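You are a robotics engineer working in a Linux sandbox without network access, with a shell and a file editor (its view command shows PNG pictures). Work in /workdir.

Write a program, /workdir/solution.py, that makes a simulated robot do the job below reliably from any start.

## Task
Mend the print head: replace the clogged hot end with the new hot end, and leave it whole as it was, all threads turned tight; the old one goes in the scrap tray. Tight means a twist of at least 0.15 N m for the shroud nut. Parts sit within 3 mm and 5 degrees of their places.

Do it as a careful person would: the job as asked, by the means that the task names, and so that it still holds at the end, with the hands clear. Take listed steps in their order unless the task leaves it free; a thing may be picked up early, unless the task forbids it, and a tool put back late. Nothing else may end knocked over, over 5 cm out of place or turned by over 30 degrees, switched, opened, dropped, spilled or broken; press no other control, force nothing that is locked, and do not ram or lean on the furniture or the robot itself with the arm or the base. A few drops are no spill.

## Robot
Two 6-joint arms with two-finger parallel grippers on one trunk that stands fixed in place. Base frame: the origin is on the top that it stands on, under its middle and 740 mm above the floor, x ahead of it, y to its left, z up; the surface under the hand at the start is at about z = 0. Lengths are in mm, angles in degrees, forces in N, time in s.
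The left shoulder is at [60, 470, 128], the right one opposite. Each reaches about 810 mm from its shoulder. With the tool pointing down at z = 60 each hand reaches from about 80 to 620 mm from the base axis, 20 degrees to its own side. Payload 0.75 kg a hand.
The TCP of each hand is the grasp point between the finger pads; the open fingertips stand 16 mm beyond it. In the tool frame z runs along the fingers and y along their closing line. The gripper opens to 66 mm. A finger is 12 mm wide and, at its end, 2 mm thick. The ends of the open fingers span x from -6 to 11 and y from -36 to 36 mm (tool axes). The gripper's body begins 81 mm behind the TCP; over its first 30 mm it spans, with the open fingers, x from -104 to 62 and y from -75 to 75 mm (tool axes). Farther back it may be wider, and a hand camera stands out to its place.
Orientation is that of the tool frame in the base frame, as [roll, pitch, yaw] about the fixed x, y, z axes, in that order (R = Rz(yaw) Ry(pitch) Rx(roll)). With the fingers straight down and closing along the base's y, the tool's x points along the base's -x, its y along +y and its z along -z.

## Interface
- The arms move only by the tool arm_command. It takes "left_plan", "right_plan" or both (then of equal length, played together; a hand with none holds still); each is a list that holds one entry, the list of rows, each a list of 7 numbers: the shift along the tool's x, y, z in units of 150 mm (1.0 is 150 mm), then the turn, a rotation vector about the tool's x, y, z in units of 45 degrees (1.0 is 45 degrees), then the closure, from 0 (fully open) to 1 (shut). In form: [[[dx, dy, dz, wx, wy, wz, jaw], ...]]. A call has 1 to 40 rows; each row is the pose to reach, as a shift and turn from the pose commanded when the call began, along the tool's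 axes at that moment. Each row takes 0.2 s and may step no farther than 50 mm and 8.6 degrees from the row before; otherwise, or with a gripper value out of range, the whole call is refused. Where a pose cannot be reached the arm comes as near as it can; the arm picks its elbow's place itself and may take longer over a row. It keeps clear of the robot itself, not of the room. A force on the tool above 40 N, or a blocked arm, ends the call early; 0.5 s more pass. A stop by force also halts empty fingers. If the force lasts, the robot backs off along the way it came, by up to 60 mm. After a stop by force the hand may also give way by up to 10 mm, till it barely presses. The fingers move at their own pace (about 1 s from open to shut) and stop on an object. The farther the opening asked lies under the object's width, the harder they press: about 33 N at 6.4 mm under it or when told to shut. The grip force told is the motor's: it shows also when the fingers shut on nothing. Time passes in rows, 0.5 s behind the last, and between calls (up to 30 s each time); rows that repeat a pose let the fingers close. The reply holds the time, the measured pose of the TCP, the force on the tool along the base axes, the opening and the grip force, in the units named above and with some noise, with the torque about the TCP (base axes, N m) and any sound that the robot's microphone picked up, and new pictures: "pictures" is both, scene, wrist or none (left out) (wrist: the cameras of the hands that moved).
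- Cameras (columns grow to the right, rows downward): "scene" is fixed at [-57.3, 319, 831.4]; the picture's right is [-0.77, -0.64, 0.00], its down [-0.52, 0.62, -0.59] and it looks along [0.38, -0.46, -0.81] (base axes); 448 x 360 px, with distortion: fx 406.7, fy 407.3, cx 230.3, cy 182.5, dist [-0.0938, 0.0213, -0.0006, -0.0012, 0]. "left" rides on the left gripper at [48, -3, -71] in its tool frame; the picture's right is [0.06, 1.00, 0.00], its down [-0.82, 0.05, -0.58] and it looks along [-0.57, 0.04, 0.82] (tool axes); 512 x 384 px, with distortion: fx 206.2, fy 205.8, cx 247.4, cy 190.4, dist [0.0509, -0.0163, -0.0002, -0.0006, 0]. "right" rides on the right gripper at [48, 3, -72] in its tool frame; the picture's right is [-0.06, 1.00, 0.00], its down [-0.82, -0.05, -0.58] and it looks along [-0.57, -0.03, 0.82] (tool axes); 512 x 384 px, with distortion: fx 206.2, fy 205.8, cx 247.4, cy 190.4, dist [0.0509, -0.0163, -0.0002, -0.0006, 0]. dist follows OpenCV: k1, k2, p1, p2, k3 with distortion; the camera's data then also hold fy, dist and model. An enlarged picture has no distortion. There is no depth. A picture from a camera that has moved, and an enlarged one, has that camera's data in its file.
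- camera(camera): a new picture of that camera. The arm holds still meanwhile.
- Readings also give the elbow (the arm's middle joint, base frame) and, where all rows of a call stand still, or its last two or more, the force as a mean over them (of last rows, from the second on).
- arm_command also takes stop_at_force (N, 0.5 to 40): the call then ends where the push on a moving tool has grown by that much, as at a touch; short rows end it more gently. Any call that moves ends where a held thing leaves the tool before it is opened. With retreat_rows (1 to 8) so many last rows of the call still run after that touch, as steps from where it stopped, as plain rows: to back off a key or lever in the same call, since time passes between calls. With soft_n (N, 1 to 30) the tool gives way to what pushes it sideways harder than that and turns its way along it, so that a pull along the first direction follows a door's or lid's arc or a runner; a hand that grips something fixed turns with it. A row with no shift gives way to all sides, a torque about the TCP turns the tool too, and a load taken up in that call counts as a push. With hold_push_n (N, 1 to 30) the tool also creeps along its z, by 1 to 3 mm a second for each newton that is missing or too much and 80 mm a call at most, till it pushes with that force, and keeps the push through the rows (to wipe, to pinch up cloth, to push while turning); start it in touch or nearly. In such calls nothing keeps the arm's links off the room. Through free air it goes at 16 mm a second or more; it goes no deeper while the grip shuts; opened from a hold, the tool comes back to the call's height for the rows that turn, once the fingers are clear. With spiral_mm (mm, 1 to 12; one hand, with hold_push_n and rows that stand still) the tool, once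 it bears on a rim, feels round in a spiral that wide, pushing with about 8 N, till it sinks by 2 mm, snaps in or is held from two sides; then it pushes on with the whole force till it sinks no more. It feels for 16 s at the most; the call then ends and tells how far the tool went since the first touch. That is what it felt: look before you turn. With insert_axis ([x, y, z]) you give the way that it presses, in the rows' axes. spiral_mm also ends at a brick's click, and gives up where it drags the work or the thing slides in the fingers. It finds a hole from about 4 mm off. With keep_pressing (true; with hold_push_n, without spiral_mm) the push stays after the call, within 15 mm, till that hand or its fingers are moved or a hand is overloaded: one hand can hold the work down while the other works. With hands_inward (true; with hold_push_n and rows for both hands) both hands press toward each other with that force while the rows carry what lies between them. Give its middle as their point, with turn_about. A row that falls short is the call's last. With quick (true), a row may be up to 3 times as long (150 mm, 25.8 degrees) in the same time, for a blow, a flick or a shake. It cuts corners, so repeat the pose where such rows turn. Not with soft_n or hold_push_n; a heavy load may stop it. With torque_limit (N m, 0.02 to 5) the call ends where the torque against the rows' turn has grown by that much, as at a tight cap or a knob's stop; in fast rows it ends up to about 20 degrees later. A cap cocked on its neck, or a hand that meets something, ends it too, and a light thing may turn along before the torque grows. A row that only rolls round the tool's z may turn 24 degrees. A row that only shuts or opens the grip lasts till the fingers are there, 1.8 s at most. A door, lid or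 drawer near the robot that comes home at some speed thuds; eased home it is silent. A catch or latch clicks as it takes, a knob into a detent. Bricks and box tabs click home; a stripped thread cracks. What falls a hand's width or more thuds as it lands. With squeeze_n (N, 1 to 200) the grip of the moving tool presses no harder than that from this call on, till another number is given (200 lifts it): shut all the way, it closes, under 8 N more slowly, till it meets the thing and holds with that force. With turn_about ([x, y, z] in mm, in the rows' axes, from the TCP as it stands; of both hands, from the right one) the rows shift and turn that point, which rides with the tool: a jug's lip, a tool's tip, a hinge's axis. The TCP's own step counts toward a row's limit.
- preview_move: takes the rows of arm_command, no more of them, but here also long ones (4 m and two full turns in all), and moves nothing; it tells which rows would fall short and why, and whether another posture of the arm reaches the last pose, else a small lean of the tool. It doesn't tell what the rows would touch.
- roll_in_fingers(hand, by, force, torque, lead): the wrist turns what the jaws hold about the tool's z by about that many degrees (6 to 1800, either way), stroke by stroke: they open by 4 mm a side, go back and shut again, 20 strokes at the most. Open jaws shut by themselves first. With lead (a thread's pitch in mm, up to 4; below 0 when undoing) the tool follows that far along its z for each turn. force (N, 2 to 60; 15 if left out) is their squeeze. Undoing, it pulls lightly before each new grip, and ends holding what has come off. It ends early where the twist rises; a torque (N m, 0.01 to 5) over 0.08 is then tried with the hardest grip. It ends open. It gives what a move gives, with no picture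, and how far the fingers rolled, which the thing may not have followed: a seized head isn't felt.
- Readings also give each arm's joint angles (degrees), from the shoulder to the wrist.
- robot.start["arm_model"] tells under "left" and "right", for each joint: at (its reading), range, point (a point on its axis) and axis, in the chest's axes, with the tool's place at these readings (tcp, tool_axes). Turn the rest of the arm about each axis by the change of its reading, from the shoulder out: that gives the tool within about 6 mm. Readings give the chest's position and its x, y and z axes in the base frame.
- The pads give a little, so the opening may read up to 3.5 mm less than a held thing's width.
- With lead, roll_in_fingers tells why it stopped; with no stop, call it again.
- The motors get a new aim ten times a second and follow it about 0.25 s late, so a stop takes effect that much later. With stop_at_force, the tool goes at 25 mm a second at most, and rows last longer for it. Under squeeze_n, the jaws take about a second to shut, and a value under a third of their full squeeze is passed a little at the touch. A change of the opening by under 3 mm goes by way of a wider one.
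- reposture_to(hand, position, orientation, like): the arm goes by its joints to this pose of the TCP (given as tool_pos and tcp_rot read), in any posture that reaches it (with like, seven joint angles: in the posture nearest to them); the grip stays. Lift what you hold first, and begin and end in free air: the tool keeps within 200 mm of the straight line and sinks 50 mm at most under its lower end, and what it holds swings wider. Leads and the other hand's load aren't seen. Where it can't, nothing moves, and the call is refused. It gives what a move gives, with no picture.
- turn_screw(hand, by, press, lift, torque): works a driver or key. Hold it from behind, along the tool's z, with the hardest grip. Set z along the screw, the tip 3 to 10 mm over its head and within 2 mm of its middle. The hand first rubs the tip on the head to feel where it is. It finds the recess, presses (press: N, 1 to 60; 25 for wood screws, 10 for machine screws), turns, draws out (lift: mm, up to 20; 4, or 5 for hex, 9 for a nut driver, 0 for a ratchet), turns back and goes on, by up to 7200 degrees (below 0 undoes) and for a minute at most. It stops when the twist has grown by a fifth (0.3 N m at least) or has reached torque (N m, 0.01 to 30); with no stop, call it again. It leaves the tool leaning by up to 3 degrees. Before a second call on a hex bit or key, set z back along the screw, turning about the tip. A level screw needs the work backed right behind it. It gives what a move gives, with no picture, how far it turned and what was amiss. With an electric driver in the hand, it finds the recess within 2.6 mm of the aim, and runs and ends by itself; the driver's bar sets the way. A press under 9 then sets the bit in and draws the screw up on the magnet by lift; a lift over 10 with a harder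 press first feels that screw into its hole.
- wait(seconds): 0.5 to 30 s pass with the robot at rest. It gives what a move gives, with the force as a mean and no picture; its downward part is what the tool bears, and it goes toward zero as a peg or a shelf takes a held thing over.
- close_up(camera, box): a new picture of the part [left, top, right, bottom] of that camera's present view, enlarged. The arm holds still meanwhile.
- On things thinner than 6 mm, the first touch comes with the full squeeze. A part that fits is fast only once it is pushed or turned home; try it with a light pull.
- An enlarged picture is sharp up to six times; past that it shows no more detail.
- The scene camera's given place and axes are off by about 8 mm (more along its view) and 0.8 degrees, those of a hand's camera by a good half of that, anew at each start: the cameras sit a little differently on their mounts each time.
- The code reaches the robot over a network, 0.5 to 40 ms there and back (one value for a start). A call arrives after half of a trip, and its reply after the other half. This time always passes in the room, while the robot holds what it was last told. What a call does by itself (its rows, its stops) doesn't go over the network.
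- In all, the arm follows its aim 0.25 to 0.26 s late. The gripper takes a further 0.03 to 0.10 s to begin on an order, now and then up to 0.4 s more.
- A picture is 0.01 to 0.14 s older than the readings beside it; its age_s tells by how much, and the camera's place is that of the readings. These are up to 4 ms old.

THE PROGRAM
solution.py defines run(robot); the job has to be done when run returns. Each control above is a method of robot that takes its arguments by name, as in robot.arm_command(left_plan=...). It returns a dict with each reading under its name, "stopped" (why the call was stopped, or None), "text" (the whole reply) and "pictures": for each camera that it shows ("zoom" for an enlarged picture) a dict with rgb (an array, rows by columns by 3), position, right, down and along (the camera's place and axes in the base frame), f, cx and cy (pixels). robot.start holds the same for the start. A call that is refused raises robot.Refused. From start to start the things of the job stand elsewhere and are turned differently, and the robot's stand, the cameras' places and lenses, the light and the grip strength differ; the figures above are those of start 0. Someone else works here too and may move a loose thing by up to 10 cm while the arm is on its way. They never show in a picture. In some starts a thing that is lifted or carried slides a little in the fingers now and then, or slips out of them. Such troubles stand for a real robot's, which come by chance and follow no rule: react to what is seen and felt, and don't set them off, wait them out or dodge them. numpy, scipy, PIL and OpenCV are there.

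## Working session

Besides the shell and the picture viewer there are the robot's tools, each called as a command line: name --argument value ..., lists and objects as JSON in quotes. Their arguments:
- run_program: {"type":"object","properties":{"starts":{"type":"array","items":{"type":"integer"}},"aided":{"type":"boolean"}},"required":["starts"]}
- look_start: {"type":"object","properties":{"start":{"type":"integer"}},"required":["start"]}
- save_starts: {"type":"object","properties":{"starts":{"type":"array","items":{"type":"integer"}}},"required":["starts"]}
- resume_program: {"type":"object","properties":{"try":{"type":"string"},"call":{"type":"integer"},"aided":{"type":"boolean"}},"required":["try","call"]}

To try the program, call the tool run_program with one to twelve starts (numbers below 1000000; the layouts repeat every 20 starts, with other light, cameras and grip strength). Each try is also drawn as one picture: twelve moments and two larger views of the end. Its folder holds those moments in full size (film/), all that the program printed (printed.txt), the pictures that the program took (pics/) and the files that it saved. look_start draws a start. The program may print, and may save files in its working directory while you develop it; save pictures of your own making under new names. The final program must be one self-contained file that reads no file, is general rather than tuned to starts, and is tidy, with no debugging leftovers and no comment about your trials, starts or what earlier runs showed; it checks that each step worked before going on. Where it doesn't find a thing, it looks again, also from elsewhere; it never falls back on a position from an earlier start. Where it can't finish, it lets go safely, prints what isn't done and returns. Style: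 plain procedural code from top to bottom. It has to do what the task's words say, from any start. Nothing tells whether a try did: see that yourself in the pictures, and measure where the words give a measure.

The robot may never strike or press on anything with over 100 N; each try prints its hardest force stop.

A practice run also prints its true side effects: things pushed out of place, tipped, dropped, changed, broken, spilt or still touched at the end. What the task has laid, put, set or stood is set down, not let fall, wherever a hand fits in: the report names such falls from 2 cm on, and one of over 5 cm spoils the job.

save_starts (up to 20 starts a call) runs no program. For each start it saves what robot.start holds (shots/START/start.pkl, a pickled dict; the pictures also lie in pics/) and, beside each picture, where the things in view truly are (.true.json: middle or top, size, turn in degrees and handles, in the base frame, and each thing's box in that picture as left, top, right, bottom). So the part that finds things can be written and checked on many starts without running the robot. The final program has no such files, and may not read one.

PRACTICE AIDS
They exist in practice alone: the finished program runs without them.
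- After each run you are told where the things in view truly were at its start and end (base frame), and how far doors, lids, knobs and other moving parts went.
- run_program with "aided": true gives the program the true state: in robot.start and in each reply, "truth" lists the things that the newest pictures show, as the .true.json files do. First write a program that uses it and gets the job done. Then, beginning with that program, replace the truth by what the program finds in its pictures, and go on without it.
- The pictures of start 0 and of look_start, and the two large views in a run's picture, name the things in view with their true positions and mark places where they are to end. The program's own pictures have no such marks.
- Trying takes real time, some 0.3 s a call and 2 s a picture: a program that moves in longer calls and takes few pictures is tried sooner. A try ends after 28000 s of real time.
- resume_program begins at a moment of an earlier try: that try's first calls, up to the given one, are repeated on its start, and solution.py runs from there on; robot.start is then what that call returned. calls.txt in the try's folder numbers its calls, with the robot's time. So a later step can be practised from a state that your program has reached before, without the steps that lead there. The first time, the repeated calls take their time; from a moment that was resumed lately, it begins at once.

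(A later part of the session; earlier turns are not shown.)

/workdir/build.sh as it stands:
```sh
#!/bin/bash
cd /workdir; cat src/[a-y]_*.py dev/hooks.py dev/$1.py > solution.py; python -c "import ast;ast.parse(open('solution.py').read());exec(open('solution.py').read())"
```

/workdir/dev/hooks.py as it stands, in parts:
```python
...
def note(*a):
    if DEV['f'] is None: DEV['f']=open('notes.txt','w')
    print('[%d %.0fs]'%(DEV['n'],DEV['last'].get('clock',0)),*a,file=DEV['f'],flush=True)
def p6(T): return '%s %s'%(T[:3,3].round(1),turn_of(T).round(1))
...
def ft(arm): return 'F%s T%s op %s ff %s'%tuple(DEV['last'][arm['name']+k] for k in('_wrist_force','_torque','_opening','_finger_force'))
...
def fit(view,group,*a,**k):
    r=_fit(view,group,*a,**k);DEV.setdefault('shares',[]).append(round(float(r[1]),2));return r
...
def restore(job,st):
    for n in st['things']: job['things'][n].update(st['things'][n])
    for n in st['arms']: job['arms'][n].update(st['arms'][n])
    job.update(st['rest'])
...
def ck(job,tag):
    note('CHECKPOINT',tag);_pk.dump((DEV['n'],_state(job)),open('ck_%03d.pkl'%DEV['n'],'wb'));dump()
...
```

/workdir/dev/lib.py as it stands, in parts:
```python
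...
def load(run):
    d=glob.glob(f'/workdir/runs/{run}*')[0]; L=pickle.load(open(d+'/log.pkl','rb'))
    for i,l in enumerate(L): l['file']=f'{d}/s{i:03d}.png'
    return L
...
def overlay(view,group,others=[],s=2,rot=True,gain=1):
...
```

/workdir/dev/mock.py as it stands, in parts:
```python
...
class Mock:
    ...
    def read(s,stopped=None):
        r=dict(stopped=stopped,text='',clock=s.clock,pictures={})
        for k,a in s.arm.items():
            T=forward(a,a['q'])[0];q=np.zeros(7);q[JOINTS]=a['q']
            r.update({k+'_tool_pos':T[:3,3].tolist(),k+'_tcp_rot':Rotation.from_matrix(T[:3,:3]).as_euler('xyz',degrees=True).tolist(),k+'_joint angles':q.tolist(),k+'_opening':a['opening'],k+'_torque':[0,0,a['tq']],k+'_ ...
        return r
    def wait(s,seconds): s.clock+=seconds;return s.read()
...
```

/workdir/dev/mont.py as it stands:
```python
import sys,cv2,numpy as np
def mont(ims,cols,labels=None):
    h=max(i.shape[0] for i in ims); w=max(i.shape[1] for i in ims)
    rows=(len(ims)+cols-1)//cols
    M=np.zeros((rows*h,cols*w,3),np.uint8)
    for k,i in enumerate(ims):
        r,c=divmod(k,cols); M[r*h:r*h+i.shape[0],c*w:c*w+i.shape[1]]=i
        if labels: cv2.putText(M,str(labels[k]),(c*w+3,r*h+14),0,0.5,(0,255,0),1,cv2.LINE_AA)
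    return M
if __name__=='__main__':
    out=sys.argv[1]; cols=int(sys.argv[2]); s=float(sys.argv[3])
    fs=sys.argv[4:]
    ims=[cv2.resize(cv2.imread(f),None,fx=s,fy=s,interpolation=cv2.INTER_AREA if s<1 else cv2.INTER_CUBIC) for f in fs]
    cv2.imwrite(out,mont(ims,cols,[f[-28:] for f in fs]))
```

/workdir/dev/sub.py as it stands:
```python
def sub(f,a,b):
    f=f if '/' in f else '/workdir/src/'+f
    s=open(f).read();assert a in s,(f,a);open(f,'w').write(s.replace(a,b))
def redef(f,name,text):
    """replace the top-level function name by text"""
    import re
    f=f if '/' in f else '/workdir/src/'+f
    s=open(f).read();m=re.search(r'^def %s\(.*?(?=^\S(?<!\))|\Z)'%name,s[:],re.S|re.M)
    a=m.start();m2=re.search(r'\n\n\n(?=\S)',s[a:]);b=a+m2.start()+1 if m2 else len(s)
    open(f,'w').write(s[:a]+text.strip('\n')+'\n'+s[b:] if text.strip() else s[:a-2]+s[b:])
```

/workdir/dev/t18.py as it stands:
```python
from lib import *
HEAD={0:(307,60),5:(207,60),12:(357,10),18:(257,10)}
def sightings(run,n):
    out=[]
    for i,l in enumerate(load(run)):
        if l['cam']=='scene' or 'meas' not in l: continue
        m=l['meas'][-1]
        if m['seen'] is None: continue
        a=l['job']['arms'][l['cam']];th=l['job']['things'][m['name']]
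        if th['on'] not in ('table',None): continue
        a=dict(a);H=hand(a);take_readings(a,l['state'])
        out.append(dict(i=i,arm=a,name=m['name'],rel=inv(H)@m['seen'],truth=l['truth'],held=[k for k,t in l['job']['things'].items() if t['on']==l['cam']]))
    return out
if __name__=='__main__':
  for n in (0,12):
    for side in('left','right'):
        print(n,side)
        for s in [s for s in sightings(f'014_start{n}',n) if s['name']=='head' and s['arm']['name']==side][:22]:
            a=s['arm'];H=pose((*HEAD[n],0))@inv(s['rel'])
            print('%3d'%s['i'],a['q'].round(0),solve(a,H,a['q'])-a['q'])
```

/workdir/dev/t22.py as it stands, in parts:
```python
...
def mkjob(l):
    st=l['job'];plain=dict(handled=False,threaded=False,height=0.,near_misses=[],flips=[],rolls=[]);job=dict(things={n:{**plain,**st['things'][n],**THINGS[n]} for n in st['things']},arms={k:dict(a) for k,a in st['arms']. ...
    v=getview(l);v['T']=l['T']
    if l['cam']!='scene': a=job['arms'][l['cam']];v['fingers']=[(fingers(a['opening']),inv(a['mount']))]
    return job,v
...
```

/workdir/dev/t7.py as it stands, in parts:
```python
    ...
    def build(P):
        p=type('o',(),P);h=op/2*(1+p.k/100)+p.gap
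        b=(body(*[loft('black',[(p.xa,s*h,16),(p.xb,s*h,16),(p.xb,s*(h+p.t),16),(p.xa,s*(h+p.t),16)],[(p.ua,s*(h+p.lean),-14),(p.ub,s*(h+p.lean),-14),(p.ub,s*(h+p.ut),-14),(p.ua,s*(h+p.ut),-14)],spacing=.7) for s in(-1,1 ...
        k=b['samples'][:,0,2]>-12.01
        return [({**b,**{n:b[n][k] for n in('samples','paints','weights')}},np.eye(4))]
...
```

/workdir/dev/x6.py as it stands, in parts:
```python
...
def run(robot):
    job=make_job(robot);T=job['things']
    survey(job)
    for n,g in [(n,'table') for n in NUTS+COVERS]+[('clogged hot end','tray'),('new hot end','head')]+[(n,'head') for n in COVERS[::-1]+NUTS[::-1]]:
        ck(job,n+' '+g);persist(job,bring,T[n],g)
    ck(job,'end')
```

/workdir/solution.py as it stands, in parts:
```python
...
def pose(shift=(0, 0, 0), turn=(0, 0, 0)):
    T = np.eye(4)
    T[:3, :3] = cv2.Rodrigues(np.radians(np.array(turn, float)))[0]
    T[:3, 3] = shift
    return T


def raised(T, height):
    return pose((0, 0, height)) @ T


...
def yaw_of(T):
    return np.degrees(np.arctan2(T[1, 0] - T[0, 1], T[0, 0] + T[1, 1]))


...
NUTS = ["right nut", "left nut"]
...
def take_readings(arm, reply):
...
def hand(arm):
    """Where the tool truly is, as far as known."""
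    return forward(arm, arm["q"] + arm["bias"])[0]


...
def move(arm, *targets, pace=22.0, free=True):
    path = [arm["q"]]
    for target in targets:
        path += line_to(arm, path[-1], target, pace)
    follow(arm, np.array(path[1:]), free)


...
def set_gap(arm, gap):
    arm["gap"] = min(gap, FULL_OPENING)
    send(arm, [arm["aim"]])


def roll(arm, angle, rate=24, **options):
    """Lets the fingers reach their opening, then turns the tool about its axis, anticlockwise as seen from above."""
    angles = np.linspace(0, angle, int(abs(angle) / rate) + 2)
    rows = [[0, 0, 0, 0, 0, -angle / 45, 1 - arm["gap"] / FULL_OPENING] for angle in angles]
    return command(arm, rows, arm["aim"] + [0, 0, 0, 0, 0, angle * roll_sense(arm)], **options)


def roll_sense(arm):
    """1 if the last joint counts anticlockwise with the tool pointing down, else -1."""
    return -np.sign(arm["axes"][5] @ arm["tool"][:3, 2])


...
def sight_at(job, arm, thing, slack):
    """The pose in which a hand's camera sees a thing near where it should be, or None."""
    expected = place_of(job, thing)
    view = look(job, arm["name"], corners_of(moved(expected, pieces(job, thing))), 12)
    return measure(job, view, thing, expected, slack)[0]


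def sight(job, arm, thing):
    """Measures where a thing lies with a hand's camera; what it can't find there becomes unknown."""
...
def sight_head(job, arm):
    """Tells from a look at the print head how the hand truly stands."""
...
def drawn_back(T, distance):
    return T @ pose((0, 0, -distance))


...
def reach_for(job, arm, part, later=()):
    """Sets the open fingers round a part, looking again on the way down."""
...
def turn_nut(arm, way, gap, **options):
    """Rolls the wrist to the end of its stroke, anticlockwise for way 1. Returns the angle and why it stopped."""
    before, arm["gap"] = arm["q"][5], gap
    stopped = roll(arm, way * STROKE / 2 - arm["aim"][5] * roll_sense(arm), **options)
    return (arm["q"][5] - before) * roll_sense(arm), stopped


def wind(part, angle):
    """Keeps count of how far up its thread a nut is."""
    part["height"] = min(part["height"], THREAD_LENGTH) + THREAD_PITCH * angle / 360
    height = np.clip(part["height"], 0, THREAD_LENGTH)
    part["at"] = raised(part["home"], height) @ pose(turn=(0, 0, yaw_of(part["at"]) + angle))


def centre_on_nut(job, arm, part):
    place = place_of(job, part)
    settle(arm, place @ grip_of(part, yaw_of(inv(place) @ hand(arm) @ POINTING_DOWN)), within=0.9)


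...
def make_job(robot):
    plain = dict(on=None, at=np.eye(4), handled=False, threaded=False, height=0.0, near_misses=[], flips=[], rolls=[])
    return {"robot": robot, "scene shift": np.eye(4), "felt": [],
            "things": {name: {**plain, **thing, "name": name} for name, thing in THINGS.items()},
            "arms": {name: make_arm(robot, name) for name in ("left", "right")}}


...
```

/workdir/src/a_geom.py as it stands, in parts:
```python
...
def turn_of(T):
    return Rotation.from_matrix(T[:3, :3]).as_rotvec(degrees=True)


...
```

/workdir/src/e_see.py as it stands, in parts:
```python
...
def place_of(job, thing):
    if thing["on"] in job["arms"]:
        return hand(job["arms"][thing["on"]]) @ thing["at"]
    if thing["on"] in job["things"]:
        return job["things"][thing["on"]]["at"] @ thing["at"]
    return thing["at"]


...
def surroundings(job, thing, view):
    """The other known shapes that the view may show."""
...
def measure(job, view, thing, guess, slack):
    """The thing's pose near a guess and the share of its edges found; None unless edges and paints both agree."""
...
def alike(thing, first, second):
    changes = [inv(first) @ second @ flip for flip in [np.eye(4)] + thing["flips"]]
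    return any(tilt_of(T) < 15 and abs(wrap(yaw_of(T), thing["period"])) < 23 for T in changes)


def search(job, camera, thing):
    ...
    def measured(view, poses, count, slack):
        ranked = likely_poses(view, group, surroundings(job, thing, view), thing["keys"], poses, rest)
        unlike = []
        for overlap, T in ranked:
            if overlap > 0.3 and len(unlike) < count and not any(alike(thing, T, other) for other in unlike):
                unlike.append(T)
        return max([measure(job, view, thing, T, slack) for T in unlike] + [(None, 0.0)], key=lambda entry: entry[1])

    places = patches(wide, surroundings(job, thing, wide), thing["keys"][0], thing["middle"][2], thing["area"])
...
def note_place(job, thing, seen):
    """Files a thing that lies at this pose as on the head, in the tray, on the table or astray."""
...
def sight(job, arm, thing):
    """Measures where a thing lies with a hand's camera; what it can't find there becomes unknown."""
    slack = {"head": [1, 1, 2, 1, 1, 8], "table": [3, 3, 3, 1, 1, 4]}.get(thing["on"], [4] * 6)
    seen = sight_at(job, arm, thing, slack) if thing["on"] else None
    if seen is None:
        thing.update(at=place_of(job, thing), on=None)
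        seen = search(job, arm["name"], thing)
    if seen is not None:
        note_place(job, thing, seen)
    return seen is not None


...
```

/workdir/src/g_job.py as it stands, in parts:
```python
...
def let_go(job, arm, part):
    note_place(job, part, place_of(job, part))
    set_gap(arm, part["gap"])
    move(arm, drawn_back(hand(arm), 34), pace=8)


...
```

```bash
cd /workdir; sed -n 1,48p /tmp/mock0/notes.txt | cut -c1-200; grep "head(table)" /tmp/mock0/notes.txt | cut -c1-150; cd dev; python mont.py m1.png 3 1 /tmp/mock0/s083.png /tmp/mock0/s088.png /tmp/mock0/s093.png
```

```text
[1 4s] move l [210. 370. 200.] [ 0. -0.  0.] err [ 0.  0. -0.] 
[2 4s] calibrate_camera True 1.0 [ 47.7  -3.4 -71.5] [-28.2 -26.4  83.6]
[3 7s] move r [ 210. -370.  200.] [ 0. -0. -0.] err [-0.  0. -0.] 
[4 7s] calibrate_camera True 0.99 [ 48.1   2.5 -71. ] [-26.9 -28.5  90.3]
[5 10s] move l [210. 370. 200.] [ 0. -0.  0.] err [ 0.  0. -0.] 
[7 10s] measure #3 head(None) o0.70 0.93 o0.90 -> [ 2.3  0.5 -0.2] [-0. -0. -0.]
[7 10s] measure #3 head(None) 0.25 0.22 0.25 0.22 0.22 0.22 0.22 0.22 -> NONE
[7 10s] measure #3 head(None) 0.26 0.26 0.26 0.26 0.26 0.18 0.26 0.26 -> NONE
[8 13s] move l [307.2  59.9 170. ] [ 0. -0. -0.] err [ 0.  0. -0.] 
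[10 13s] measure #5 head(None) o0.74 0.97 o0.98 -> [ 1.2 -0.5  1. ] [ 0.3  0.1 -0.3]
[10 13s] measure #5 head(None) 0.29 0.29 0.29 0.29 0.23 0.29 0.28 0.28 -> NONE
[10 13s] find head table [307.1  61.9   1. ] [-0.  -0.  -0.3]
[11 16s] move l [237.1  72.3 151. ] [ 0. -0. -0.] err [ 0.1  0.  -0. ] 
[13 16s] measure #7 head(table) o0.97 0.96 -> [-0.3  0.1  0.9] [ 0.3  0.1 -0. ]
[13 16s] measure #7 head(table) 0.26 0.25 0.25 0.21 0.25 0.24 0.22 0.22 -> NONE
[13 16s] measure #7 head(table) 0.24 0.25 0.24 0.25 0.24 0.23 0.24 0.2 -> NONE
[14 19s] move l [257.  212.1 171. ] [ -0.   0. -50.] err [-0.1 -0.  -0. ] 
[16 19s] measure #9 head(table) o0.70 0.94 -> [2.5 0.  0.1] [0.4 0.1 0. ]
[16 19s] measure #9 head(table) 0.41 0.41 0.39 0.25 0.24 0.41 0.41 0.41 -> NONE
[16 19s] measure #9 head(table) 0.22 0.22 0.58 0.34 0.41 0.56 0.26 0.17 -> NONE
[17 23s] move l [210. 370. 200.] [ 0. -0.  0.] err [-0.  0. -0.] 
[18 27s] move r [237.1  52.2 151. ] [-0. -0. -0.] err [ 0.1 -0.  -0. ] 
[20 27s] measure #11 head(table) o0.91 0.96 -> [-0.3  0.8  1.1] [-0.1  1.4  0. ]
[20 27s] measure #11 head(table) 0.25 0.25 0.21 0.22 0.22 0.22 0.25 0.2 -> NONE
[20 27s] measure #11 head(table) 0.24 0.25 0.23 0.19 0.22 0.22 0.24 0.25 -> NONE
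[21 31s] move r [257.  -87.8 171. ] [ 0.  0. 50.] err [-0.  0. -0.] 
[23 31s] measure #13 head(table) o0.76 0.94 -> [ 1.2 -2.4  1. ] [-0.   1.4 -0.4]
[23 31s] measure #13 head(table) 0.4 0.4 0.39 0.4 0.39 0.4 0.23 0.25 -> NONE
[23 31s] measure #13 head(table) 0.29 0.51 0.51 0.28 0.27 0.43 0.24 0.32 -> NONE
[23 31s] calibrate_arms [307.   59.7   0. ] [ 0.   0.  -0.1] bias [ 0.06  0.    0.19  0.1  -0.52  0.29] [ 0.48  0.29 -0.12 -1.22 -0.73  0.03]
[24 35s] move r [ 210. -370.  200.] [0. 0. 0.] err [-0. -0. -0.] 
[25 37s] move l [210. 370. 200.] [0. 0. 0.] err [ 0. -0. -0.] 
[27 37s] measure #15 tray(None) o0.96 0.86 o0.99 -> [ 0.1 -0.2 -0.7] [-0.   0.1  2.9]
[27 37s] measure #15 tray(None) 0.1 0.37 -> NONE
[27 37s] measure #15 tray(None) 0.08 0.08 -> NONE
[28 40s] move r [ 252.  -110.7  240. ] [-0. -0. -0.] err [ 0. -0. -0.] 
[30 40s] measure #17 tray(None) o0.99 0.75 0.86 o0.99 -> [ 0.3 -0.2 -0.2] [ 0.1 -0.1  0. ]
[30 40s] measure #17 tray(None) 0.07 0.08 -> NONE
[30 40s] measure #17 tray(None) 0.07 0.06 -> NONE
[30 40s] find tray table [ 251.6 -220.2   -0.2] [ 0. -0. 63.]
[31 44s] move r [ 210. -370.  200.] [0. 0. 0.] err [-0.  0. -0.] 
[32 46s] move l [210. 370. 200.] [0. 0. 0.] err [ 0. -0. -0.] 
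[34 46s] measure #19 new hot end(None) o0.89 0.95 o0.95 -> [ 1.5  1.6 -2. ] [ 0.6 -0.2 -2.2]
[34 46s] measure #19 new hot end(None) 0.27 0.3 0.3 0.3 -> NONE
[35 50s] move r [317.1 -29.3 170. ] [-0. -0. -0.] err [ 0. -0. -0.] 
[37 50s] measure #21 new hot end(None) o0.67 0.95 o0.84 -> [-0.8 -0.5 -0.2] [0.3 0.2 0.2]
[37 50s] find new hot end table [398.9 -28.2  -0.2] [  0.  -0. -92.]
[37 50s] CHECKPOINT right nut table
[13 16s] measure #7 head(table) o0.97 0.96 -> [-0.3  0.1  0.9] [ 0.3  0.1 -0. ]
[13 16s] measure #7 head(table) 0.26 0.25 0.25 0.21 0.25 0.24 0.22 0.22 -> NONE
[13 16s] measure #7 head(table) 0.24 0.25 0.24 0.25 0.24 0.23 0.24 0.2 -> NONE
[16 19s] measure #9 head(table) o0.70 0.94 -> [2.5 0.  0.1] [0.4 0.1 0. ]
[16 19s] measure #9 head(table) 0.41 0.41 0.39 0.25 0.24 0.41 0.41 0.41 -> NONE
[16 19s] measure #9 head(table) 0.22 0.22 0.58 0.34 0.41 0.56 0.26 0.17 -> NONE
[20 27s] measure #11 head(table) o0.91 0.96 -> [-0.3  0.8  1.1] [-0.1  1.4  0. ]
[20 27s] measure #11 head(table) 0.25 0.25 0.21 0.22 0.22 0.22 0.25 0.2 -> NONE
[20 27s] measure #11 head(table) 0.24 0.25 0.23 0.19 0.22 0.22 0.24 0.25 -> NONE
[23 31s] measure #13 head(table) o0.76 0.94 -> [ 1.2 -2.4  1. ] [-0.   1.4 -0.4]
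[23 31s] measure #13 head(table) 0.4 0.4 0.39 0.4 0.39 0.4 0.23 0.25 -> NONE
[23 31s] measure #13 head(table) 0.29 0.51 0.51 0.28 0.27 0.43 0.24 0.32 -> NONE
[40 58s] measure #22 head(table) 0.97 -> [ 0.1  0.1 -0.1] [-0.  0. -0.]
[43 60s] measure #24 head(table) 0.96 -> [ 0. -0. -0.] [ 0. -0.  0.]
[73 132s] measure #28 head(table) 0.97 -> [-0.1 -0.   0. ] [0. 0. 0.]
[76 134s] measure #30 head(table) 0.97 -> [-0.  0.  0.] [ 0. -0.  0.]
[108 218s] measure #34 head(table) 0.97 -> [ 0.  -0.1  0. ] [-0.1  0.  -0. ]
[111 220s] measure #36 head(table) 0.98 -> [ 0. -0.  0.] [ 0. -0. -0.]
[124 239s] measure #40 head(table) 0.96 -> [-0. -0. -0.] [ 0. -0. -0.]
[127 241s] measure #42 head(table) 0.96 -> [ 0. -0. -0.] [ 0. -0. -0.]
[140 260s] measure #46 head(table) 0.95 -> [ 0.  0. -0.] [ 0.  0. -0.]
[143 262s] measure #48 head(table) 0.94 -> [-0.  0. -0.] [-0.  0. -0.]
[156 283s] measure #52 head(table) 0.96 -> [-0.  -0.   0.1] [-0.  0.  0.]
[159 285s] measure #54 head(table) 0.96 -> [-0. -0.  0.] [ 0. -0.  0.]
[215 386s] measure #70 head(table) 0.96 -> [ 0. -0. -0.] [0. 0. 0.]
[218 388s] measure #72 head(table) 0.96 -> [-0.  0. -0.] [-0. -0. -0.]
[221 389s] measure #74 head(table) 0.96 -> [ 0. -0. -0.] [0. 0. 0.]
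[228 402s] measure #75 head(table) 0.78 0.78 0.32 0.14 0.16 0.27 0.15 0.14 -> [-0.9  2.4  0.2] [-1.9 -0.7  0.2]
[239 418s] measure #80 head(table) 0.73 0.73 0.24 0.36 0.33 0.25 0.34 0.33 -> [-1.   1.6  0.4] [-0.4 -0.3 -0.6]
[242 419s] measure #82 head(table) 0.76 0.76 0.22 0.4 0.33 0.29 0.33 0.33 -> [ 0.9 -3.   0.1] [2.1 0.5 0.3]
[252 441s] measure #83 head(table) 0.76 0.76 0.2 0.42 0.16 0.22 0.24 0.39 -> [ 0.1  1.5 -0.1] [-0.2  0.1 -0.2]
[263 454s] measure #88 head(table) 0.83 -> [-0.2  0.5 -0.9] [-1.5 -0.3  0.2]
[266 456s] measure #90 head(table) 0.81 -> [ 0.4 -0.8 -0.2] [0.  0.3 0.1]
[269 457s] measure #92 head(table) 0.81 -> [-0. -0.  0.] [-0.   0.  -0.1]
[275 467s] measure #93 head(table) 0.68 0.68 0.22 0.12 0.16 0.2 0.15 0.15 -> [-0.3  0.7  0.4] [ 0.  -0.3 -0.1]
```

View /workdir/dev/m1.png

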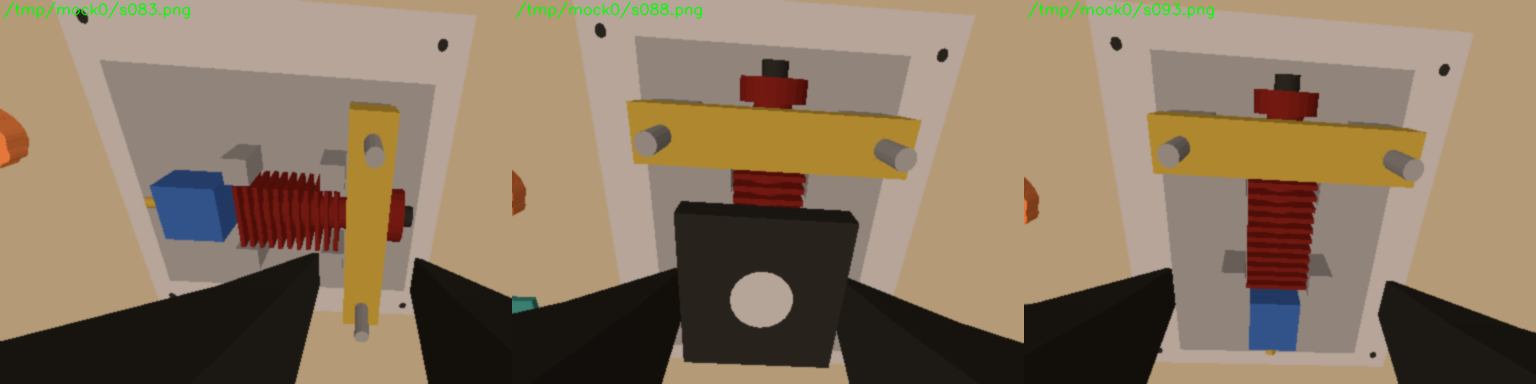

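```bash
cd /workdir; sed -n 224,297p /tmp/mock0/notes.txt | cut -c1-200
```

```text
[189 337s] CHECKPOINT new hot end head
[190 342s] move r [399.  -25.7  75.7] [ 0. -0. 88.] err [-0. -0.  0.] 
[191 342s] measure #63 new hot end(table) 0.98 o0.97 -> [0.  0.  0.2] [-0.1  0.1 -0. ]
[192 344s] move r [399.  -25.7  47.9] [ 0. -0. 88.] err [-0.  0. -0.] 
[193 344s] measure #64 new hot end(table) 0.98 o0.96 -> [ 0. -0.  0.] [ 0.   0.1 -0. ]
[194 346s] move r [399.  -25.7  24.1] [ 0. -0. 88.] err [-0.  0. -0.] 
[194 346s] settle err [-0.  0. -0.] [ 0. -0.  0.]
[196 348s] move r [399.  -25.7  36.1] [ 0. -0. 88.] err [-0. -0.  0.] F[0, 0, 0] T[0, 0, 0.0] op 21.2 ff 0
[196 348s] pick_up === right new hot end on right [ 2.5 -0.  24. ] [180.    0.1  -0. ]
[197 353s] move r [173.2 -43.2  53.9] [  0.   0. 133.] err [-0.  0. -0.] 
[198 353s] measure #65 new hot end(right) 0.98 o0.97 -> [ 0. -0. -0.] [-0.1  0.1  0. ]
[199 355s] move r [173.2 -43.2  36.9] [ -0.2  -0.  133. ] err [ 0.  0. -0.] F[0, 0, 0] T[0, 0, 0.0] op 21.2 ff 0
[200 357s] move r [173.2 -43.2  19.9] [ -0.2  -0.  133. ] err [-0.  0. -0.] F[0, 0, 0] T[0, 0, 0.0] op 21.2 ff 0
[202 360s] move r [173.2 -43.2  53.9] [ -0.2  -0.  133. ] err [ 0.1 -0.  -0. ] 
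[203 360s] measure #66 new hot end(table) 0.98 o0.96 -> [-0.   0.   3.9] [ 0.   0.1 -0.1]
[203 360s] lay_aside === right new hot end on table [175.  -44.9  -0.2] [  0.    0.  -47.1]
[204 366s] move r [ 210. -370.  200.] [ 0. -0. -0.] err [-0. -0. -0.] 
[206 376s] move l [173.3 -43.1  75.8] [ -0.   -0.  132.9] err [0.  0.1 0.1] 
[207 376s] measure #67 new hot end(table) 0.98 o0.95 -> [-0.3  0.1 -0.2] [-0.   0.2  0.1]
[208 377s] move l [173.2 -42.9  47.6] [ -0.  -0. 133.] err [0.1 0.  0. ] 
[209 377s] measure #68 new hot end(table) 0.98 o0.97 -> [0. 0. 0.] [ 0.1  0.1 -0.1]
[210 379s] move l [173.2 -42.9  23.7] [ -0.   -0.  132.9] err [ 0.1 -0.   0. ] 
[210 379s] settle err [ 0.1 -0.   0. ] [ 0. -0.  0.]
[212 382s] move l [173.2 -42.9  35.8] [ -0.   -0.  132.9] err [-0.   0.   0.1] F[0, 0, 0] T[0, 0, 0.0] op 21.2 ff 0
[212 382s] pick_up === left new hot end on left [ 2.4  0.  24. ] [180.   0.   0.]
[213 386s] move l [276.5  59.8  83. ] [  0.    0.  179.9] err [-0.1  0.  -0. ] 
[214 386s] measure #69 new hot end(left) 0.97 o0.98 -> [0. 0. 0.] [ 0.   0.1 -0. ]
[215 386s] measure #70 head(table) 0.96 -> [ 0. -0. -0.] [0. 0. 0.]
[216 388s] move l [276.5  59.8  71.9] [ -0.2   0.1 180. ] err [-0.  0. -0.] 
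[217 388s] measure #71 new hot end(left) 0.97 o0.98 -> [-0.  0.  0.] [ 0.  0. -0.]
[218 388s] measure #72 head(table) 0.96 -> [-0.  0. -0.] [-0. -0. -0.]
[219 389s] move l [276.5  59.8  69. ] [ -0.2   0.1 180. ] err [-0.  0. -0.] 
[219 389s] settle err [-0.  0. -0.] [-0.  0.  0.]
[220 389s] measure #73 new hot end(left) 0.97 o0.98 -> [0. 0. 0.] [ 0. -0. -0.]
[221 389s] measure #74 head(table) 0.96 -> [ 0. -0. -0.] [0. 0. 0.]
[222 391s] move l [276.5  59.7  52. ] [ -0.2   0.1 180. ] err [-0. -0. -0.] 
[222 391s] settle err [-0. -0. -0.] [ 0. -0. -0.]
[223 394s] wiggle z 46.9 err [-0.1 -0.  -0. ] F[0, 0, 0] T[0, 0, 0.0] op 21.2 ff 0
[224 396s] wiggle z 41.9 err [-0.1 -0.  -0. ] F[0, 0, 0] T[0, 0, 0.0] op 21.2 ff 0
[225 399s] wiggle z 41.9 err [ 0.8 -1.8  5. ] F[0, 0, 0] T[0, 0, 0.0] op 21.2 ff 0
[225 399s] lower new hot end -0.1
[227 402s] move l [277.1  58.5  76. ] [ -0.6   0.9 180. ] err [0.  0.1 0.1] 
[228 402s] measure #75 head(table) 0.78 0.78 0.32 0.14 0.16 0.27 0.15 0.14 -> [-0.9  2.4  0.2] [-1.9 -0.7  0.2]
[229 402s] measure #76 new hot end(head) 0.97 o0.96 -> [-0.2  0.2 -0.3] [1.1 0.9 0.1]
[229 402s] mount === left new hot end on head [ 0.4 -1.6 -0.3] [0.6 0.6 0. ]
[229 402s] CHECKPOINT clamp head
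[230 407s] move l [115.2 131.4  69.6] [  0.  -0. -90.] err [ 0.1  0.  -0.3] 
[231 407s] measure #77 clamp(table) 0.86 o0.99 -> [ 0.7 -4.1  2.2] [ 1.2  0.2 -0.3]
[232 409s] move l [115.9 127.3  43.8] [  0.   -0.  -90.3] err [ 0.1 -0.  -0.3] 
[233 409s] measure #78 clamp(table) 0.87 o0.99 -> [ 0.1 -1.1 -0.6] [1.3 0.  0. ]
[234 411s] move l [116.  126.2  24.8] [  0.   -0.  -90.3] err [ 0.2 -0.  -0.2] 
[234 411s] settle err [ 0.2 -0.  -0.2] [ 0. -0. -0.]
[236 413s] move l [116.  126.2  36.6] [  0.   -0.  -90.3] err [ 0.  -0.  -0.1] F[0, 0, 0] T[0, 0, 0.0] op 13.2 ff 0
[236 413s] pick_up === left clamp on left [ 3.5 -0.2 23.3] [-127.3 -127.3   -0. ]
[237 418s] move l [307.1  56.3 111.4] [  0.   -0.  -90.1] err [-0.1  0.1  0.3] 
[238 418s] measure #79 clamp(left) 0.86 o0.99 -> [ 0.  -0.8 -0.3] [ 1.9  0.  -0. ]
[239 418s] measure #80 head(table) 0.73 0.73 0.24 0.36 0.33 0.25 0.34 0.33 -> [-1.   1.6  0.4] [-0.4 -0.3 -0.6]
[240 419s] move l [307.   57.6 100.6] [ -1.4  -1.5 -90.1] err [-0.1  0.1  0.2] 
[241 419s] measure #81 clamp(left) 0.86 o0.98 -> [-0.   0.   0.1] [0.2 0.1 0. ]
[242 419s] measure #82 head(table) 0.76 0.76 0.22 0.4 0.33 0.29 0.33 0.33 -> [ 0.9 -3.   0.1] [2.1 0.5 0.3]
[243 420s] move l [307.1  57.6  97.6] [ -1.5  -1.7 -90.1] err [-0.1  0.   0.3] 
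[243 420s] settle err [-0.   0.   0.3] [-0. -0. -0.]
[244 423s] wiggle z 92.8 err [-0.   0.   0.1] F[0, 0, 0] T[0, 0, 0.0] op 13.2 ff 0
[245 426s] wiggle z 87.9 err [-0.   0.   0.1] F[0, 0, 0] T[0, 0, 0.0] op 13.2 ff 0
[246 429s] wiggle z 76.0 err [-0.   0.   0.1] F[0, 0, 0] T[0, 0, 0.0] op 13.2 ff 0
[247 432s] wiggle z 64.2 err [-0.  -0.   0.1] F[0, 0, 0] T[0, 0, 0.0] op 13.2 ff 0
[248 435s] wiggle z 59.3 err [-0.  -0.   0.1] F[0, 0, 0] T[0, 0, 0.0] op 13.2 ff 0
[249 438s] wiggle z 57.9 err [ 0.6 -1.   3.6] F[0, 0, 0] T[0, 0, 0.0] op 13.2 ff 0
[249 438s] lower clamp -1.0
[251 441s] move l [307.5  57.9  91.9] [ -1.6  -2.  -90. ] err [-0.1 -0.   0.1] 
[252 441s] measure #83 head(table) 0.76 0.76 0.2 0.42 0.16 0.22 0.24 0.39 -> [ 0.1  1.5 -0.1] [-0.2  0.1 -0.2]
[253 441s] measure #84 clamp(head) 0.97 o0.94 -> [ 0.  -0.5 -0. ] [0.3 0.4 0.2]
[253 441s] mount === left clamp on head [ 0.6 -1.5 -1. ] [0.  0.2 0.2]
[253 441s] CHECKPOINT fan head
```

```bash
cd /workdir/dev; python - <<'E'
from sub import *
sub('/workdir/dev/lib.py',"d=glob.glob(f'/workdir/runs/{run}*')[0];","d=run if run[0]=='/' else sorted(glob.glob(f'/workdir/runs/{run}*'),key=len)[0];")
E
cat > t26.py <<'E'
from t22 import *
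L=load('/tmp/mock0');ims=[]
for i in (77,78,79):
    job,v=mkjob(L[i]);t=job['things']['clamp'];m=L[i]['meas'][-1]
    g=m['seen']
    for k in range(4):
        sh,s=fit(v,[(t['shape'],g)],surroundings(job,t,v),g,[5]*6,(5,3));g=sh@g;print(i,s,g[:3,3],turn_of(g))
    ims.append(overlay(v,[(t['shape'],g)],surroundings(job,t,v)))
cv2.imwrite('m1.png',cv2.resize(mont(ims,3,[0,1,2]),None,fx=.6,fy=.6,interpolation=cv2.INTER_AREA))
E
python t26.py
```

```text
77 0.8634538152610441 [115.75 131.07   2.35] [ 1.85  0.25 -0.31]
77 0.8634538152610441 [115.74 131.08   2.36] [ 1.87  0.27 -0.31]
77 0.8634538152610441 [115.74 131.08   2.36] [ 1.87  0.27 -0.31]
77 0.8634538152610441 [115.74 131.08   2.36] [ 1.87  0.27 -0.31]
78 0.8634538152610441 [115.85 129.96   1.61] [ 1.8   0.04 -0.31]
78 0.8634538152610441 [115.85 129.96   1.61] [ 1.81  0.05 -0.31]
78 0.8634538152610441 [115.85 129.96   1.61] [ 1.81  0.05 -0.31]
78 0.8634538152610441 [115.85 129.96   1.61] [ 1.81  0.05 -0.31]
79 0.8634538152610441 [306.96  59.32  87.77] [ 1.97  0.03 -0.09]
79 0.8634538152610441 [306.96  59.32  87.77] [ 1.97  0.03 -0.09]
79 0.8634538152610441 [306.96  59.32  87.77] [ 1.97  0.03 -0.09]
79 0.8634538152610441 [306.96  59.32  87.77] [ 1.97  0.03 -0.09]
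```

View /workdir/dev/m1.png

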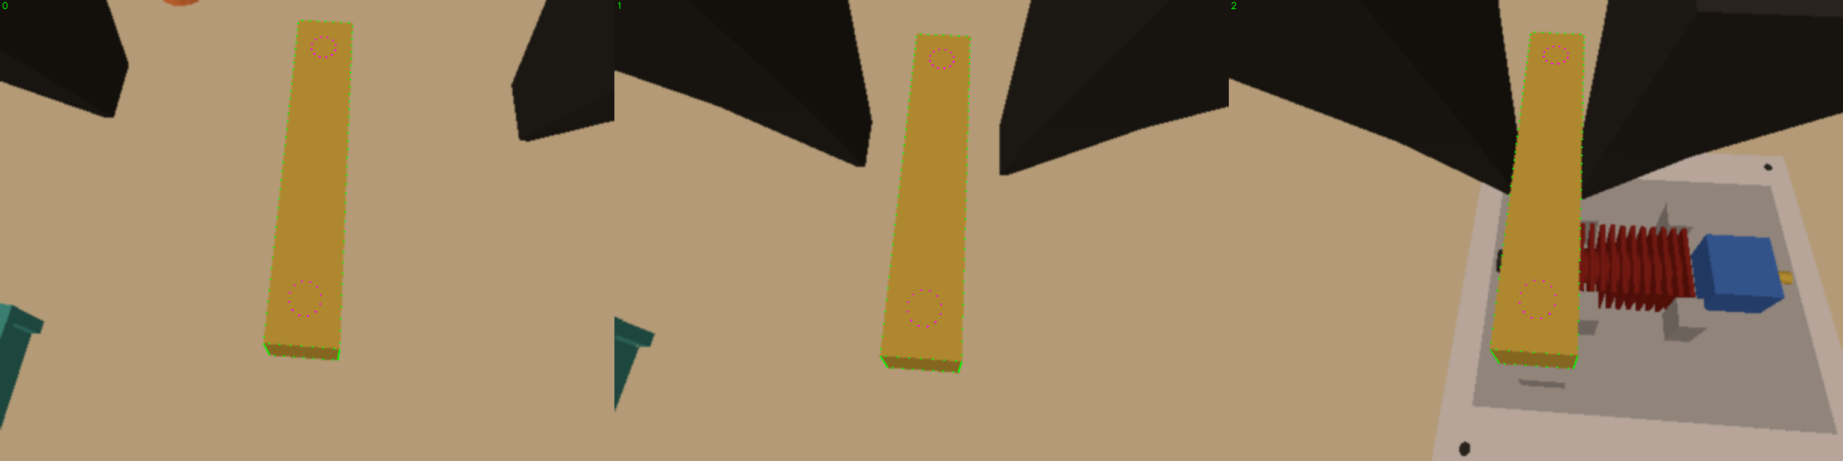

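```bash
cd /workdir/dev; python - <<'E'
from sub import *
sub('g_job.py','''    note_place(job, part, place_of(job, part))
    set_gap''','''    part.update(at=place_of(job, part), on="astray")
    set_gap''')
sub('e_see.py','''    slack = {"head": [1, 1, 2, 1, 1, 8], "table": [3, 3, 3, 1, 1, 4]}.get(thing["on"], [4] * 6)
''','''    slack = [1, 1, 2, 1, 1, 8] if thing["on"] == "head" else [3, 3, 3, 1, 1, 6]
''')
sub('e_see.py','''        unlike = []
        for overlap, T in ranked:
            if overlap > 0.3 and len(unlike) < count and not any(alike(thing, T, other) for other in unlike):
                unlike.append(T)
        return max([measure(job, view, thing, T, slack) for T in unlike] + [(None, 0.0)], key=lambda entry: entry[1])
''','''        tried, best = [], (None, 0.0)
        for overlap, T in ranked:
            if overlap < 0.3 or len(tried) == count or best[1] > 0.9:
                break
            if not any(alike(thing, T, other) for other in tried):
                tried.append(T)
                best = max(best, measure(job, view, thing, T, slack), key=lambda entry: entry[1])
        return best
''')
E
cd ..; tail -5 runs/014_start12/notes.txt; ls runs/014_start12/ck*; tail -3 runs/014_start12/calls.txt; python -c "
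import pickle;n,s=pickle.load(open(sorted(__import__('glob').glob('runs/014_start12/ck*'))[-1],'rb'));print(n,{k:list(v) for k,v in s['things'].items()},list(s['arms']['left']),s['rest'])"; grep -n "roll\|STOP" runs/014_start12/notes.txt | head -20; cat dev/x5.py | head -30
```

```text
[419 750s] move r [360.3 -12.7 111.6] [-0.  -0.5 73.7] err [-0.3  0.8  0.3] 
[420 750s] measure #107 head(table) 0.83 0.83 0.24 0.29 0.22 0.28 0.26 0.21 -> [-0.1 -0.4 -0. ] [ 0.6  0.  -0.1]
[421 750s] measure #108 right nut(head) 0.91 o0.87 -> [-1.1  0.2  2.3] [-0.7  0.8 -0.8]
[421 750s] !! mount the right nut isn't seated
[421 750s] CHECKPOINT end
runs/014_start12/ck_037.pkl
runs/014_start12/ck_086.pkl
runs/014_start12/ck_130.pkl
runs/014_start12/ck_149.pkl
runs/014_start12/ck_168.pkl
runs/014_start12/ck_188.pkl
runs/014_start12/ck_215.pkl
runs/014_start12/ck_257.pkl
runs/014_start12/ck_295.pkl
runs/014_start12/ck_332.pkl
runs/014_start12/ck_360.pkl
runs/014_start12/ck_385.pkl
runs/014_start12/ck_421.pkl
419 750.0 s arm_command
420 750.0 s close_up
421 752.1 s close_up
421 {'head': ['name', 'on', 'at', 'sure'], 'tray': ['name', 'on', 'at', 'sure', 'from afar'], 'left nut': ['name', 'on', 'at', 'sure'], 'right nut': ['name', 'on', 'at', 'sure'], 'shroud': ['name', 'on', 'at', 'sure'], 'fan': ['name', 'on', 'at', 'sure'], 'clamp': ['name', 'on', 'at', 'sure'], 'clogged hot end': ['name', 'on', 'at', 'sure'], 'new hot end': ['name', 'on', 'at', 'sure', 'from afar']} ['name', 'zero', 'tool', 'limits', 'points', 'axes', 'bias', 'sag', 'drag', 'gap', 'q', 'opening', 'twist', 'aim', 'mount'] {'scene shift': array([[1., 0., 0., 0.],
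       [0., 1., 0., 0.],
       [0., 0., 1., 0.],
       [0., 0., 0., 1.]])}
44:[51 91s] roll 170 q6 -157.0 [359.4 -15.8  76.8] [   0.2   -0.1 -145.4] F[-0.9, -0.7, -0.5] T[0.0, -0.15, -0.06] op 21.1 ff 19.0
45:[52 95s] roll -315 q6 157.4 [359.6 -16.3  77.1] [  0.1  -0.3 -99.8] F[-0.9, -3.0, -2.0] T[0.06, -0.02, 0.0] op 33.0 ff 0.1
47:[53 99s] roll 315 q6 -156.7 [358.9 -16.1  77.9] [   0.3   -0.2 -145.6] F[-0.7, -1.0, 1.3] T[-0.06, -0.12, -0.01] op 21.1 ff 18.3
48:[54 103s] roll -315 q6 157.4 [360.  -14.1  80.3] [  0.7   0.  -99.8] F[-1.1, -1.0, -0.5] T[0.09, -0.06, -0.03] op 33.0 ff 0.1
51:[56 108s] roll 315 q6 -157.1 [358.8 -16.3  77.6] [   0.2    0.  -145.3] F[1.0, 1.5, 0.1] T[-0.02, -0.19, 0.01] op 21.1 ff 18.7
52:[57 112s] roll -315 q6 157.2 [359.6 -16.1  79.3] [  0.3  -0.1 -99.7] F[1.4, 4.0, 0.6] T[-0.11, 0.03, -0.02] op 33.0 ff 0.0
55:[60 119s] roll 315 q6 -157.2 [358.8 -16.4  78.7] [   0.1   -0.1 -145.2] F[-1.0, -1.3, 0.3] T[0.0, 0.0, 0.0] op 20.8 ff 18.5
56:[61 123s] roll -315 q6 157.5 [360.2 -16.   79.7] [   0.3   -0.1 -100. ] F[3.5, 4.6, 0.3] T[-0.06, 0.07, 0.0] op 33.0 ff 0.0
58:[63 128s] roll 315 q6 -157.0 [358.5 -16.7  80.7] [  -0.    -0.3 -145.4] F[-2.2, -3.6, -0.6] T[0.13, -0.15, -0.01] op 20.8 ff 17.5
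60:[65 134s] roll -314 q6 157.3 [358.6 -15.3  89.2] [  0.1  -0.2 -99.6] F[0.1, 0.4, 0.4] T[0.02, 0.0, -0.01] op 33.0 ff 0.0
63:[67 140s] roll 315 q6 -157.4 [359.  -16.3  81.6] [   0.2    0.  -145.1] F[-0.8, 0.3, 0.8] T[-0.03, -0.15, 0.01] op 20.8 ff 18.2
65:[69 145s] roll -315 q6 157.4 [359.8 -15.   89. ] [  0.3   0.1 -99.8] F[0.3, 0.7, -0.5] T[0.03, 0.04, 0.01] op 32.8 ff 0.1
68:[71 151s] roll 315 q6 -157.2 [358.6 -16.4  82. ] [   0.2   -0.1 -145.2] F[0.7, 0.0, 0.6] T[-0.11, 0.0, -0.04] op 20.8 ff 17.9
70:[73 156s] roll -315 q6 157.2 [359.2 -15.2  89.2] [  0.4  -0.2 -99.5] F[2.5, 4.0, 1.3] T[-0.05, 0.09, -0.02] op 32.8 ff 0.1
73:[77 165s] roll 315 q6 -157.2 [358.4 -16.   83.1] [   0.4   -0.4 -145. ] F[0.6, 0.5, -0.3] T[-0.03, -0.05, 0.02] op 20.8 ff 17.9
97:[98 207s] roll 59 q6 157.1 [359.4  42.7  76.4] [  0.4   0.  103.4] F[-0.5, 1.5, 0.8] T[-0.03, 0.01, -0.03] op 21.1 ff 19.5
98:[99 210s] roll -315 q6 -157.1 [359.5  41.9  76.3] [  0.3   0.1 149.3] F[-0.8, 2.0, -0.9] T[0.02, -0.02, 0.0] op 33.0 ff 0.1
100:[100 215s] roll 315 q6 157.2 [359.6  41.9  76.8] [  0.1   0.2 103.5] F[1.6, -2.1, 2.2] T[0.13, 0.12, 0.0] op 21.1 ff 19.5
101:[101 219s] roll -315 q6 -157.2 [360.2  41.2  76.9] [ -0.    0.4 149.1] F[2.5, -2.8, 0.2] T[0.09, 0.04, 0.0] op 33.0 ff 0.1
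103:[103 224s] roll 315 q6 157.0 [359.6  42.3  77.6] [  0.3   0.2 103.4] F[-1.4, 3.2, 0.8] T[-0.15, -0.07, -0.03] op 21.1 ff 18.3
@guarded
def run(robot):
    a=make_arm(robot,'left');b=make_arm(robot,'right')
    D=lambda p,y=0:pose(p,(0,0,y))@POINTING_DOWN
    U=lambda z:pose((0,0,z))
    H=pose((307,60,0))
    on={n:H@p['home'] for n,p in PARTS.items()}
    def track(tag,R=(24,10,5,3),skip=(),extra=[]):
        g=[(FIXTURE,H)]+[(PARTS[n]['shape'],T) for n,T in on.items() if n not in skip]
        v=look(a,placed(g+extra));s,share,sd=fit(v,g,[(PARTS[n]['shape'],on[n]) for n in skip]+extra,H@pose((-30,0,40)),[10,10,10,4,4,4] if R[0]>30 else [2,2,2,1,1,1],R)
        note('track',tag,len(DEV['log'])-1,round(share,2),p6(inv(hand(a))@s@hand(a)),sd)
        if share>.5: correct_hand(a,v,s)
        DEV['log'][-1].update(tag=tag,T=v['T'],mount=a['mount'],on=dict(on))
        return v
    def shot(tag,pts,m=12):
        v=look(a,pts,m);DEV['log'][-1].update(tag=tag,T=v['T'],mount=a['mount'],on=dict(on));note('shot',tag,len(DEV['log'])-1)
    move(b,pose((330,-150,85),(0,0,90))@pose(turn=(0,-45,0))@POINTING_DOWN,pace=40)
    move(a,D((260,60,150)),pace=40);note(calibrate_camera(a),p6(a['mount']))
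    track('first',(44,24,10,5,3))
    set_gap(a,66,squeeze_n=20)
    for n,way,tips,off,gap,lift,spot in [('right nut',-202.5,4.5,.8,32,25,(320,180)),('left nut',-202.5,4.5,.8,32,25,(320,240)),('shroud',-180,4,3.5,66,42,(150,240)),('fan',-180,1,3.5,54,40,(240,250)),('clamp',-90,7,3.5,26,45,(230,170)),('clogged hot end',-180,8,3.5,32,62,(130,150))]:
        G=pose((0,0,tips+16),(0,0,way))@POINTING_DOWN@pose((-off,0,0));T=on[n]@G
        hov=max(24,100-T[2,3])
        if n in('fan','clogged hot end'):
            for y in(60,-30,-110):
                move(a,D((282,60,105),y)@pose((10,0,0)),gap=66);track('stage '+n);shot('stage '+n,apply(H,[(-50,-35,40),(10,35,60),(-50,35,40),(10,-35,60),(-80,0,30)]),3)
        move(a,U(hov)@T,gap=gap);track('hover '+n);settle(a,U(hov-8)@T,within=1)
        move(a,T,pace=6);settle(a,T,within=.7)
        if 'nut' in n:
            for k in range(9):
```

```bash
cd /workdir; cat > dev/x8.py <<'E'
def resumed(robot,f,start):
    import pickle
    n,st=pickle.loads(f);s0=pickle.loads(start)
    real=robot.start;robot.start=s0
    job=make_job(robot);restore(job,st)
    for a in job['arms'].values(): take_readings(a,real)
    return job
@guarded
def run(robot):
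    job=resumed(robot,CK,START);T=job['things']
    for n in NUTS: T[n].update(on='head',at=raised(T[n]['home'],5)@pose(turn=(0,0,yaw_of(T[n]['at']))),handled=True,height=5)
    arm=job['arms']['right'];part=T['right nut']
    reach_for(job,arm,part)
    for k in range(11):
        turn_nut(arm,1,part['gap']);centre_on_nut(job,arm,part)
        sight_head(job,arm);s=sight_at(job,arm,part,[1,1,3,1,1,8])
        note('NUT',k,part['height'],None if s is None else p6(inv(T['head']['at']@part['home'])@s))
        if part['height']>1.3:
            a,stop=turn_nut(arm,-1,0,torque_limit=0.1);wind(part,a)
        else:
            set_gap(arm,0)
            for j in range(10):
                q=arm['q'][5];stop=roll(arm,-30,rate=4,torque_limit=0.1);wind(part,(arm['q'][5]-q)*roll_sense(arm))
                if stop or abs(arm['twist'])>.13: stop=True;break
        if stop: break
    ck(job,'seat')
    for j in range(14):
        stop=roll(arm,-3,rate=1.1);note('lag',arm['aim'][5]-arm['q'][5])
        if abs(arm['twist'])>.35: break
    take_readings(arm,robot.wait(seconds=2));note(ft(arm),arm['q'][5])
    set_gap(arm,33);note(ft(arm),arm['q'][5]);move(arm,drawn_back(hand(arm),34),pace=8);sight_head(job,arm);sight(job,arm,part);note(p6(inv(part['home'])@part['at']))
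    part=T['left nut'];reach_for(job,arm,part)
    for k in range(4):
        r=robot.roll_in_fingers(hand='right',by=1800,torque=0.25,lead=0.8);note(r['text']);take_readings(arm,r);arm['aim']=arm['q'].copy()
        if r['stopped'] or 'twist' in r['text']: break
    move(arm,drawn_back(hand(arm),34),pace=8);sight_head(job,arm);sight(job,arm,part);note(p6(inv(part['home'])@part['at']))
    ck(job,'end')
E
cat > dev/withck.sh <<'E'
#!/bin/bash
# withck.sh xN RUN CALL START
cd /workdir; ./build.sh $1; python - $2 $3 $4 <<'P'
import sys,pickle,numpy as np,zlib,base64
run,call,start=sys.argv[1:]
s=pickle.load(open(f'shots/{start}/start.pkl','rb'));s.pop('truth',None)
for p in s['pictures'].values(): p['rgb']=np.zeros_like(p['rgb'])
z=lambda b:'__import__("zlib").decompress(__import__("base64").b64decode(%r))'%base64.b64encode(zlib.compress(b))
open('solution.py','a').write('\nCK=%s\nSTART=%s\n'%(z(open(f'runs/{run}/ck_{int(call):03d}.pkl','rb').read()),z(pickle.dumps(s))))
P
E
chmod +x dev/withck.sh; python - <<'E'
s=open('/workdir/dev/x8.py').read();i=s.index('@guarded');open('/workdir/dev/hooks.py','a').write(s[:i]);open('/workdir/dev/x8.py','w').write(s[i:])
E
dev/withck.sh x8 014_start12 421 12; wc solution.py
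```

```text
 1426  8301 78270 solution.py
```

resume_program --try "014_start12" --call 421 --aided true

```text
start 12: the program ran to its end; ended at 929 s after 93 calls; force stops 0; side effects: none; picture: runs/016_start12/film.png
truly, at the start (base frame, mm): new hot end middle [289.0, -122.0, 11.0], turned 87.0 degrees; neck clamp middle [357.0, 10.0, 43.0], turned -90.0 degrees; cooling fan middle [329.0, 10.0, 46.0], turned -90.0 degrees; fan shroud middle [332.0, 10.0, 46.0], turned -90.0 degrees; shroud nut middle [357.0, 39.0, 62.0], turned -90.0 degrees; shroud nut middle [357.0, -19.0, 62.0], turned -90.0 degrees; clogged hot end middle [325.0, 10.0, 29.0], turned -90.0 degrees; scrap top [352.0, -297.0, 4.0], turned -91.0 degrees; scrap tray middle [352.0, -297.0, 12.0], turned -91.0 degrees; leaflet middle [576.0, 39.0, 133.0], turned -101.0 degrees
truly, at the end (base frame, mm): new hot end middle [325.0, 10.0, 29.0], turned -90.0 degrees; neck clamp middle [357.0, 10.0, 43.0], turned -90.0 degrees; cooling fan middle [329.0, 10.0, 46.0], turned -90.0 degrees; fan shroud middle [333.0, 9.0, 46.0], turned -90.0 degrees; shroud nut middle [357.0, 39.0, 67.0], turned -15.0 degrees; shroud nut middle [357.0, -19.0, 62.0], turned 101.0 degrees; clogged hot end middle [345.0, -296.0, 15.0], turned -92.0 degrees; scrap top [352.0, -297.0, 4.0], turned -91.0 degrees; leaflet middle [576.0, 39.0, 133.0], turned -101.0 degrees; scrap tray middle [352.0, -297.0, 12.0], turned -91.0 degrees
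```

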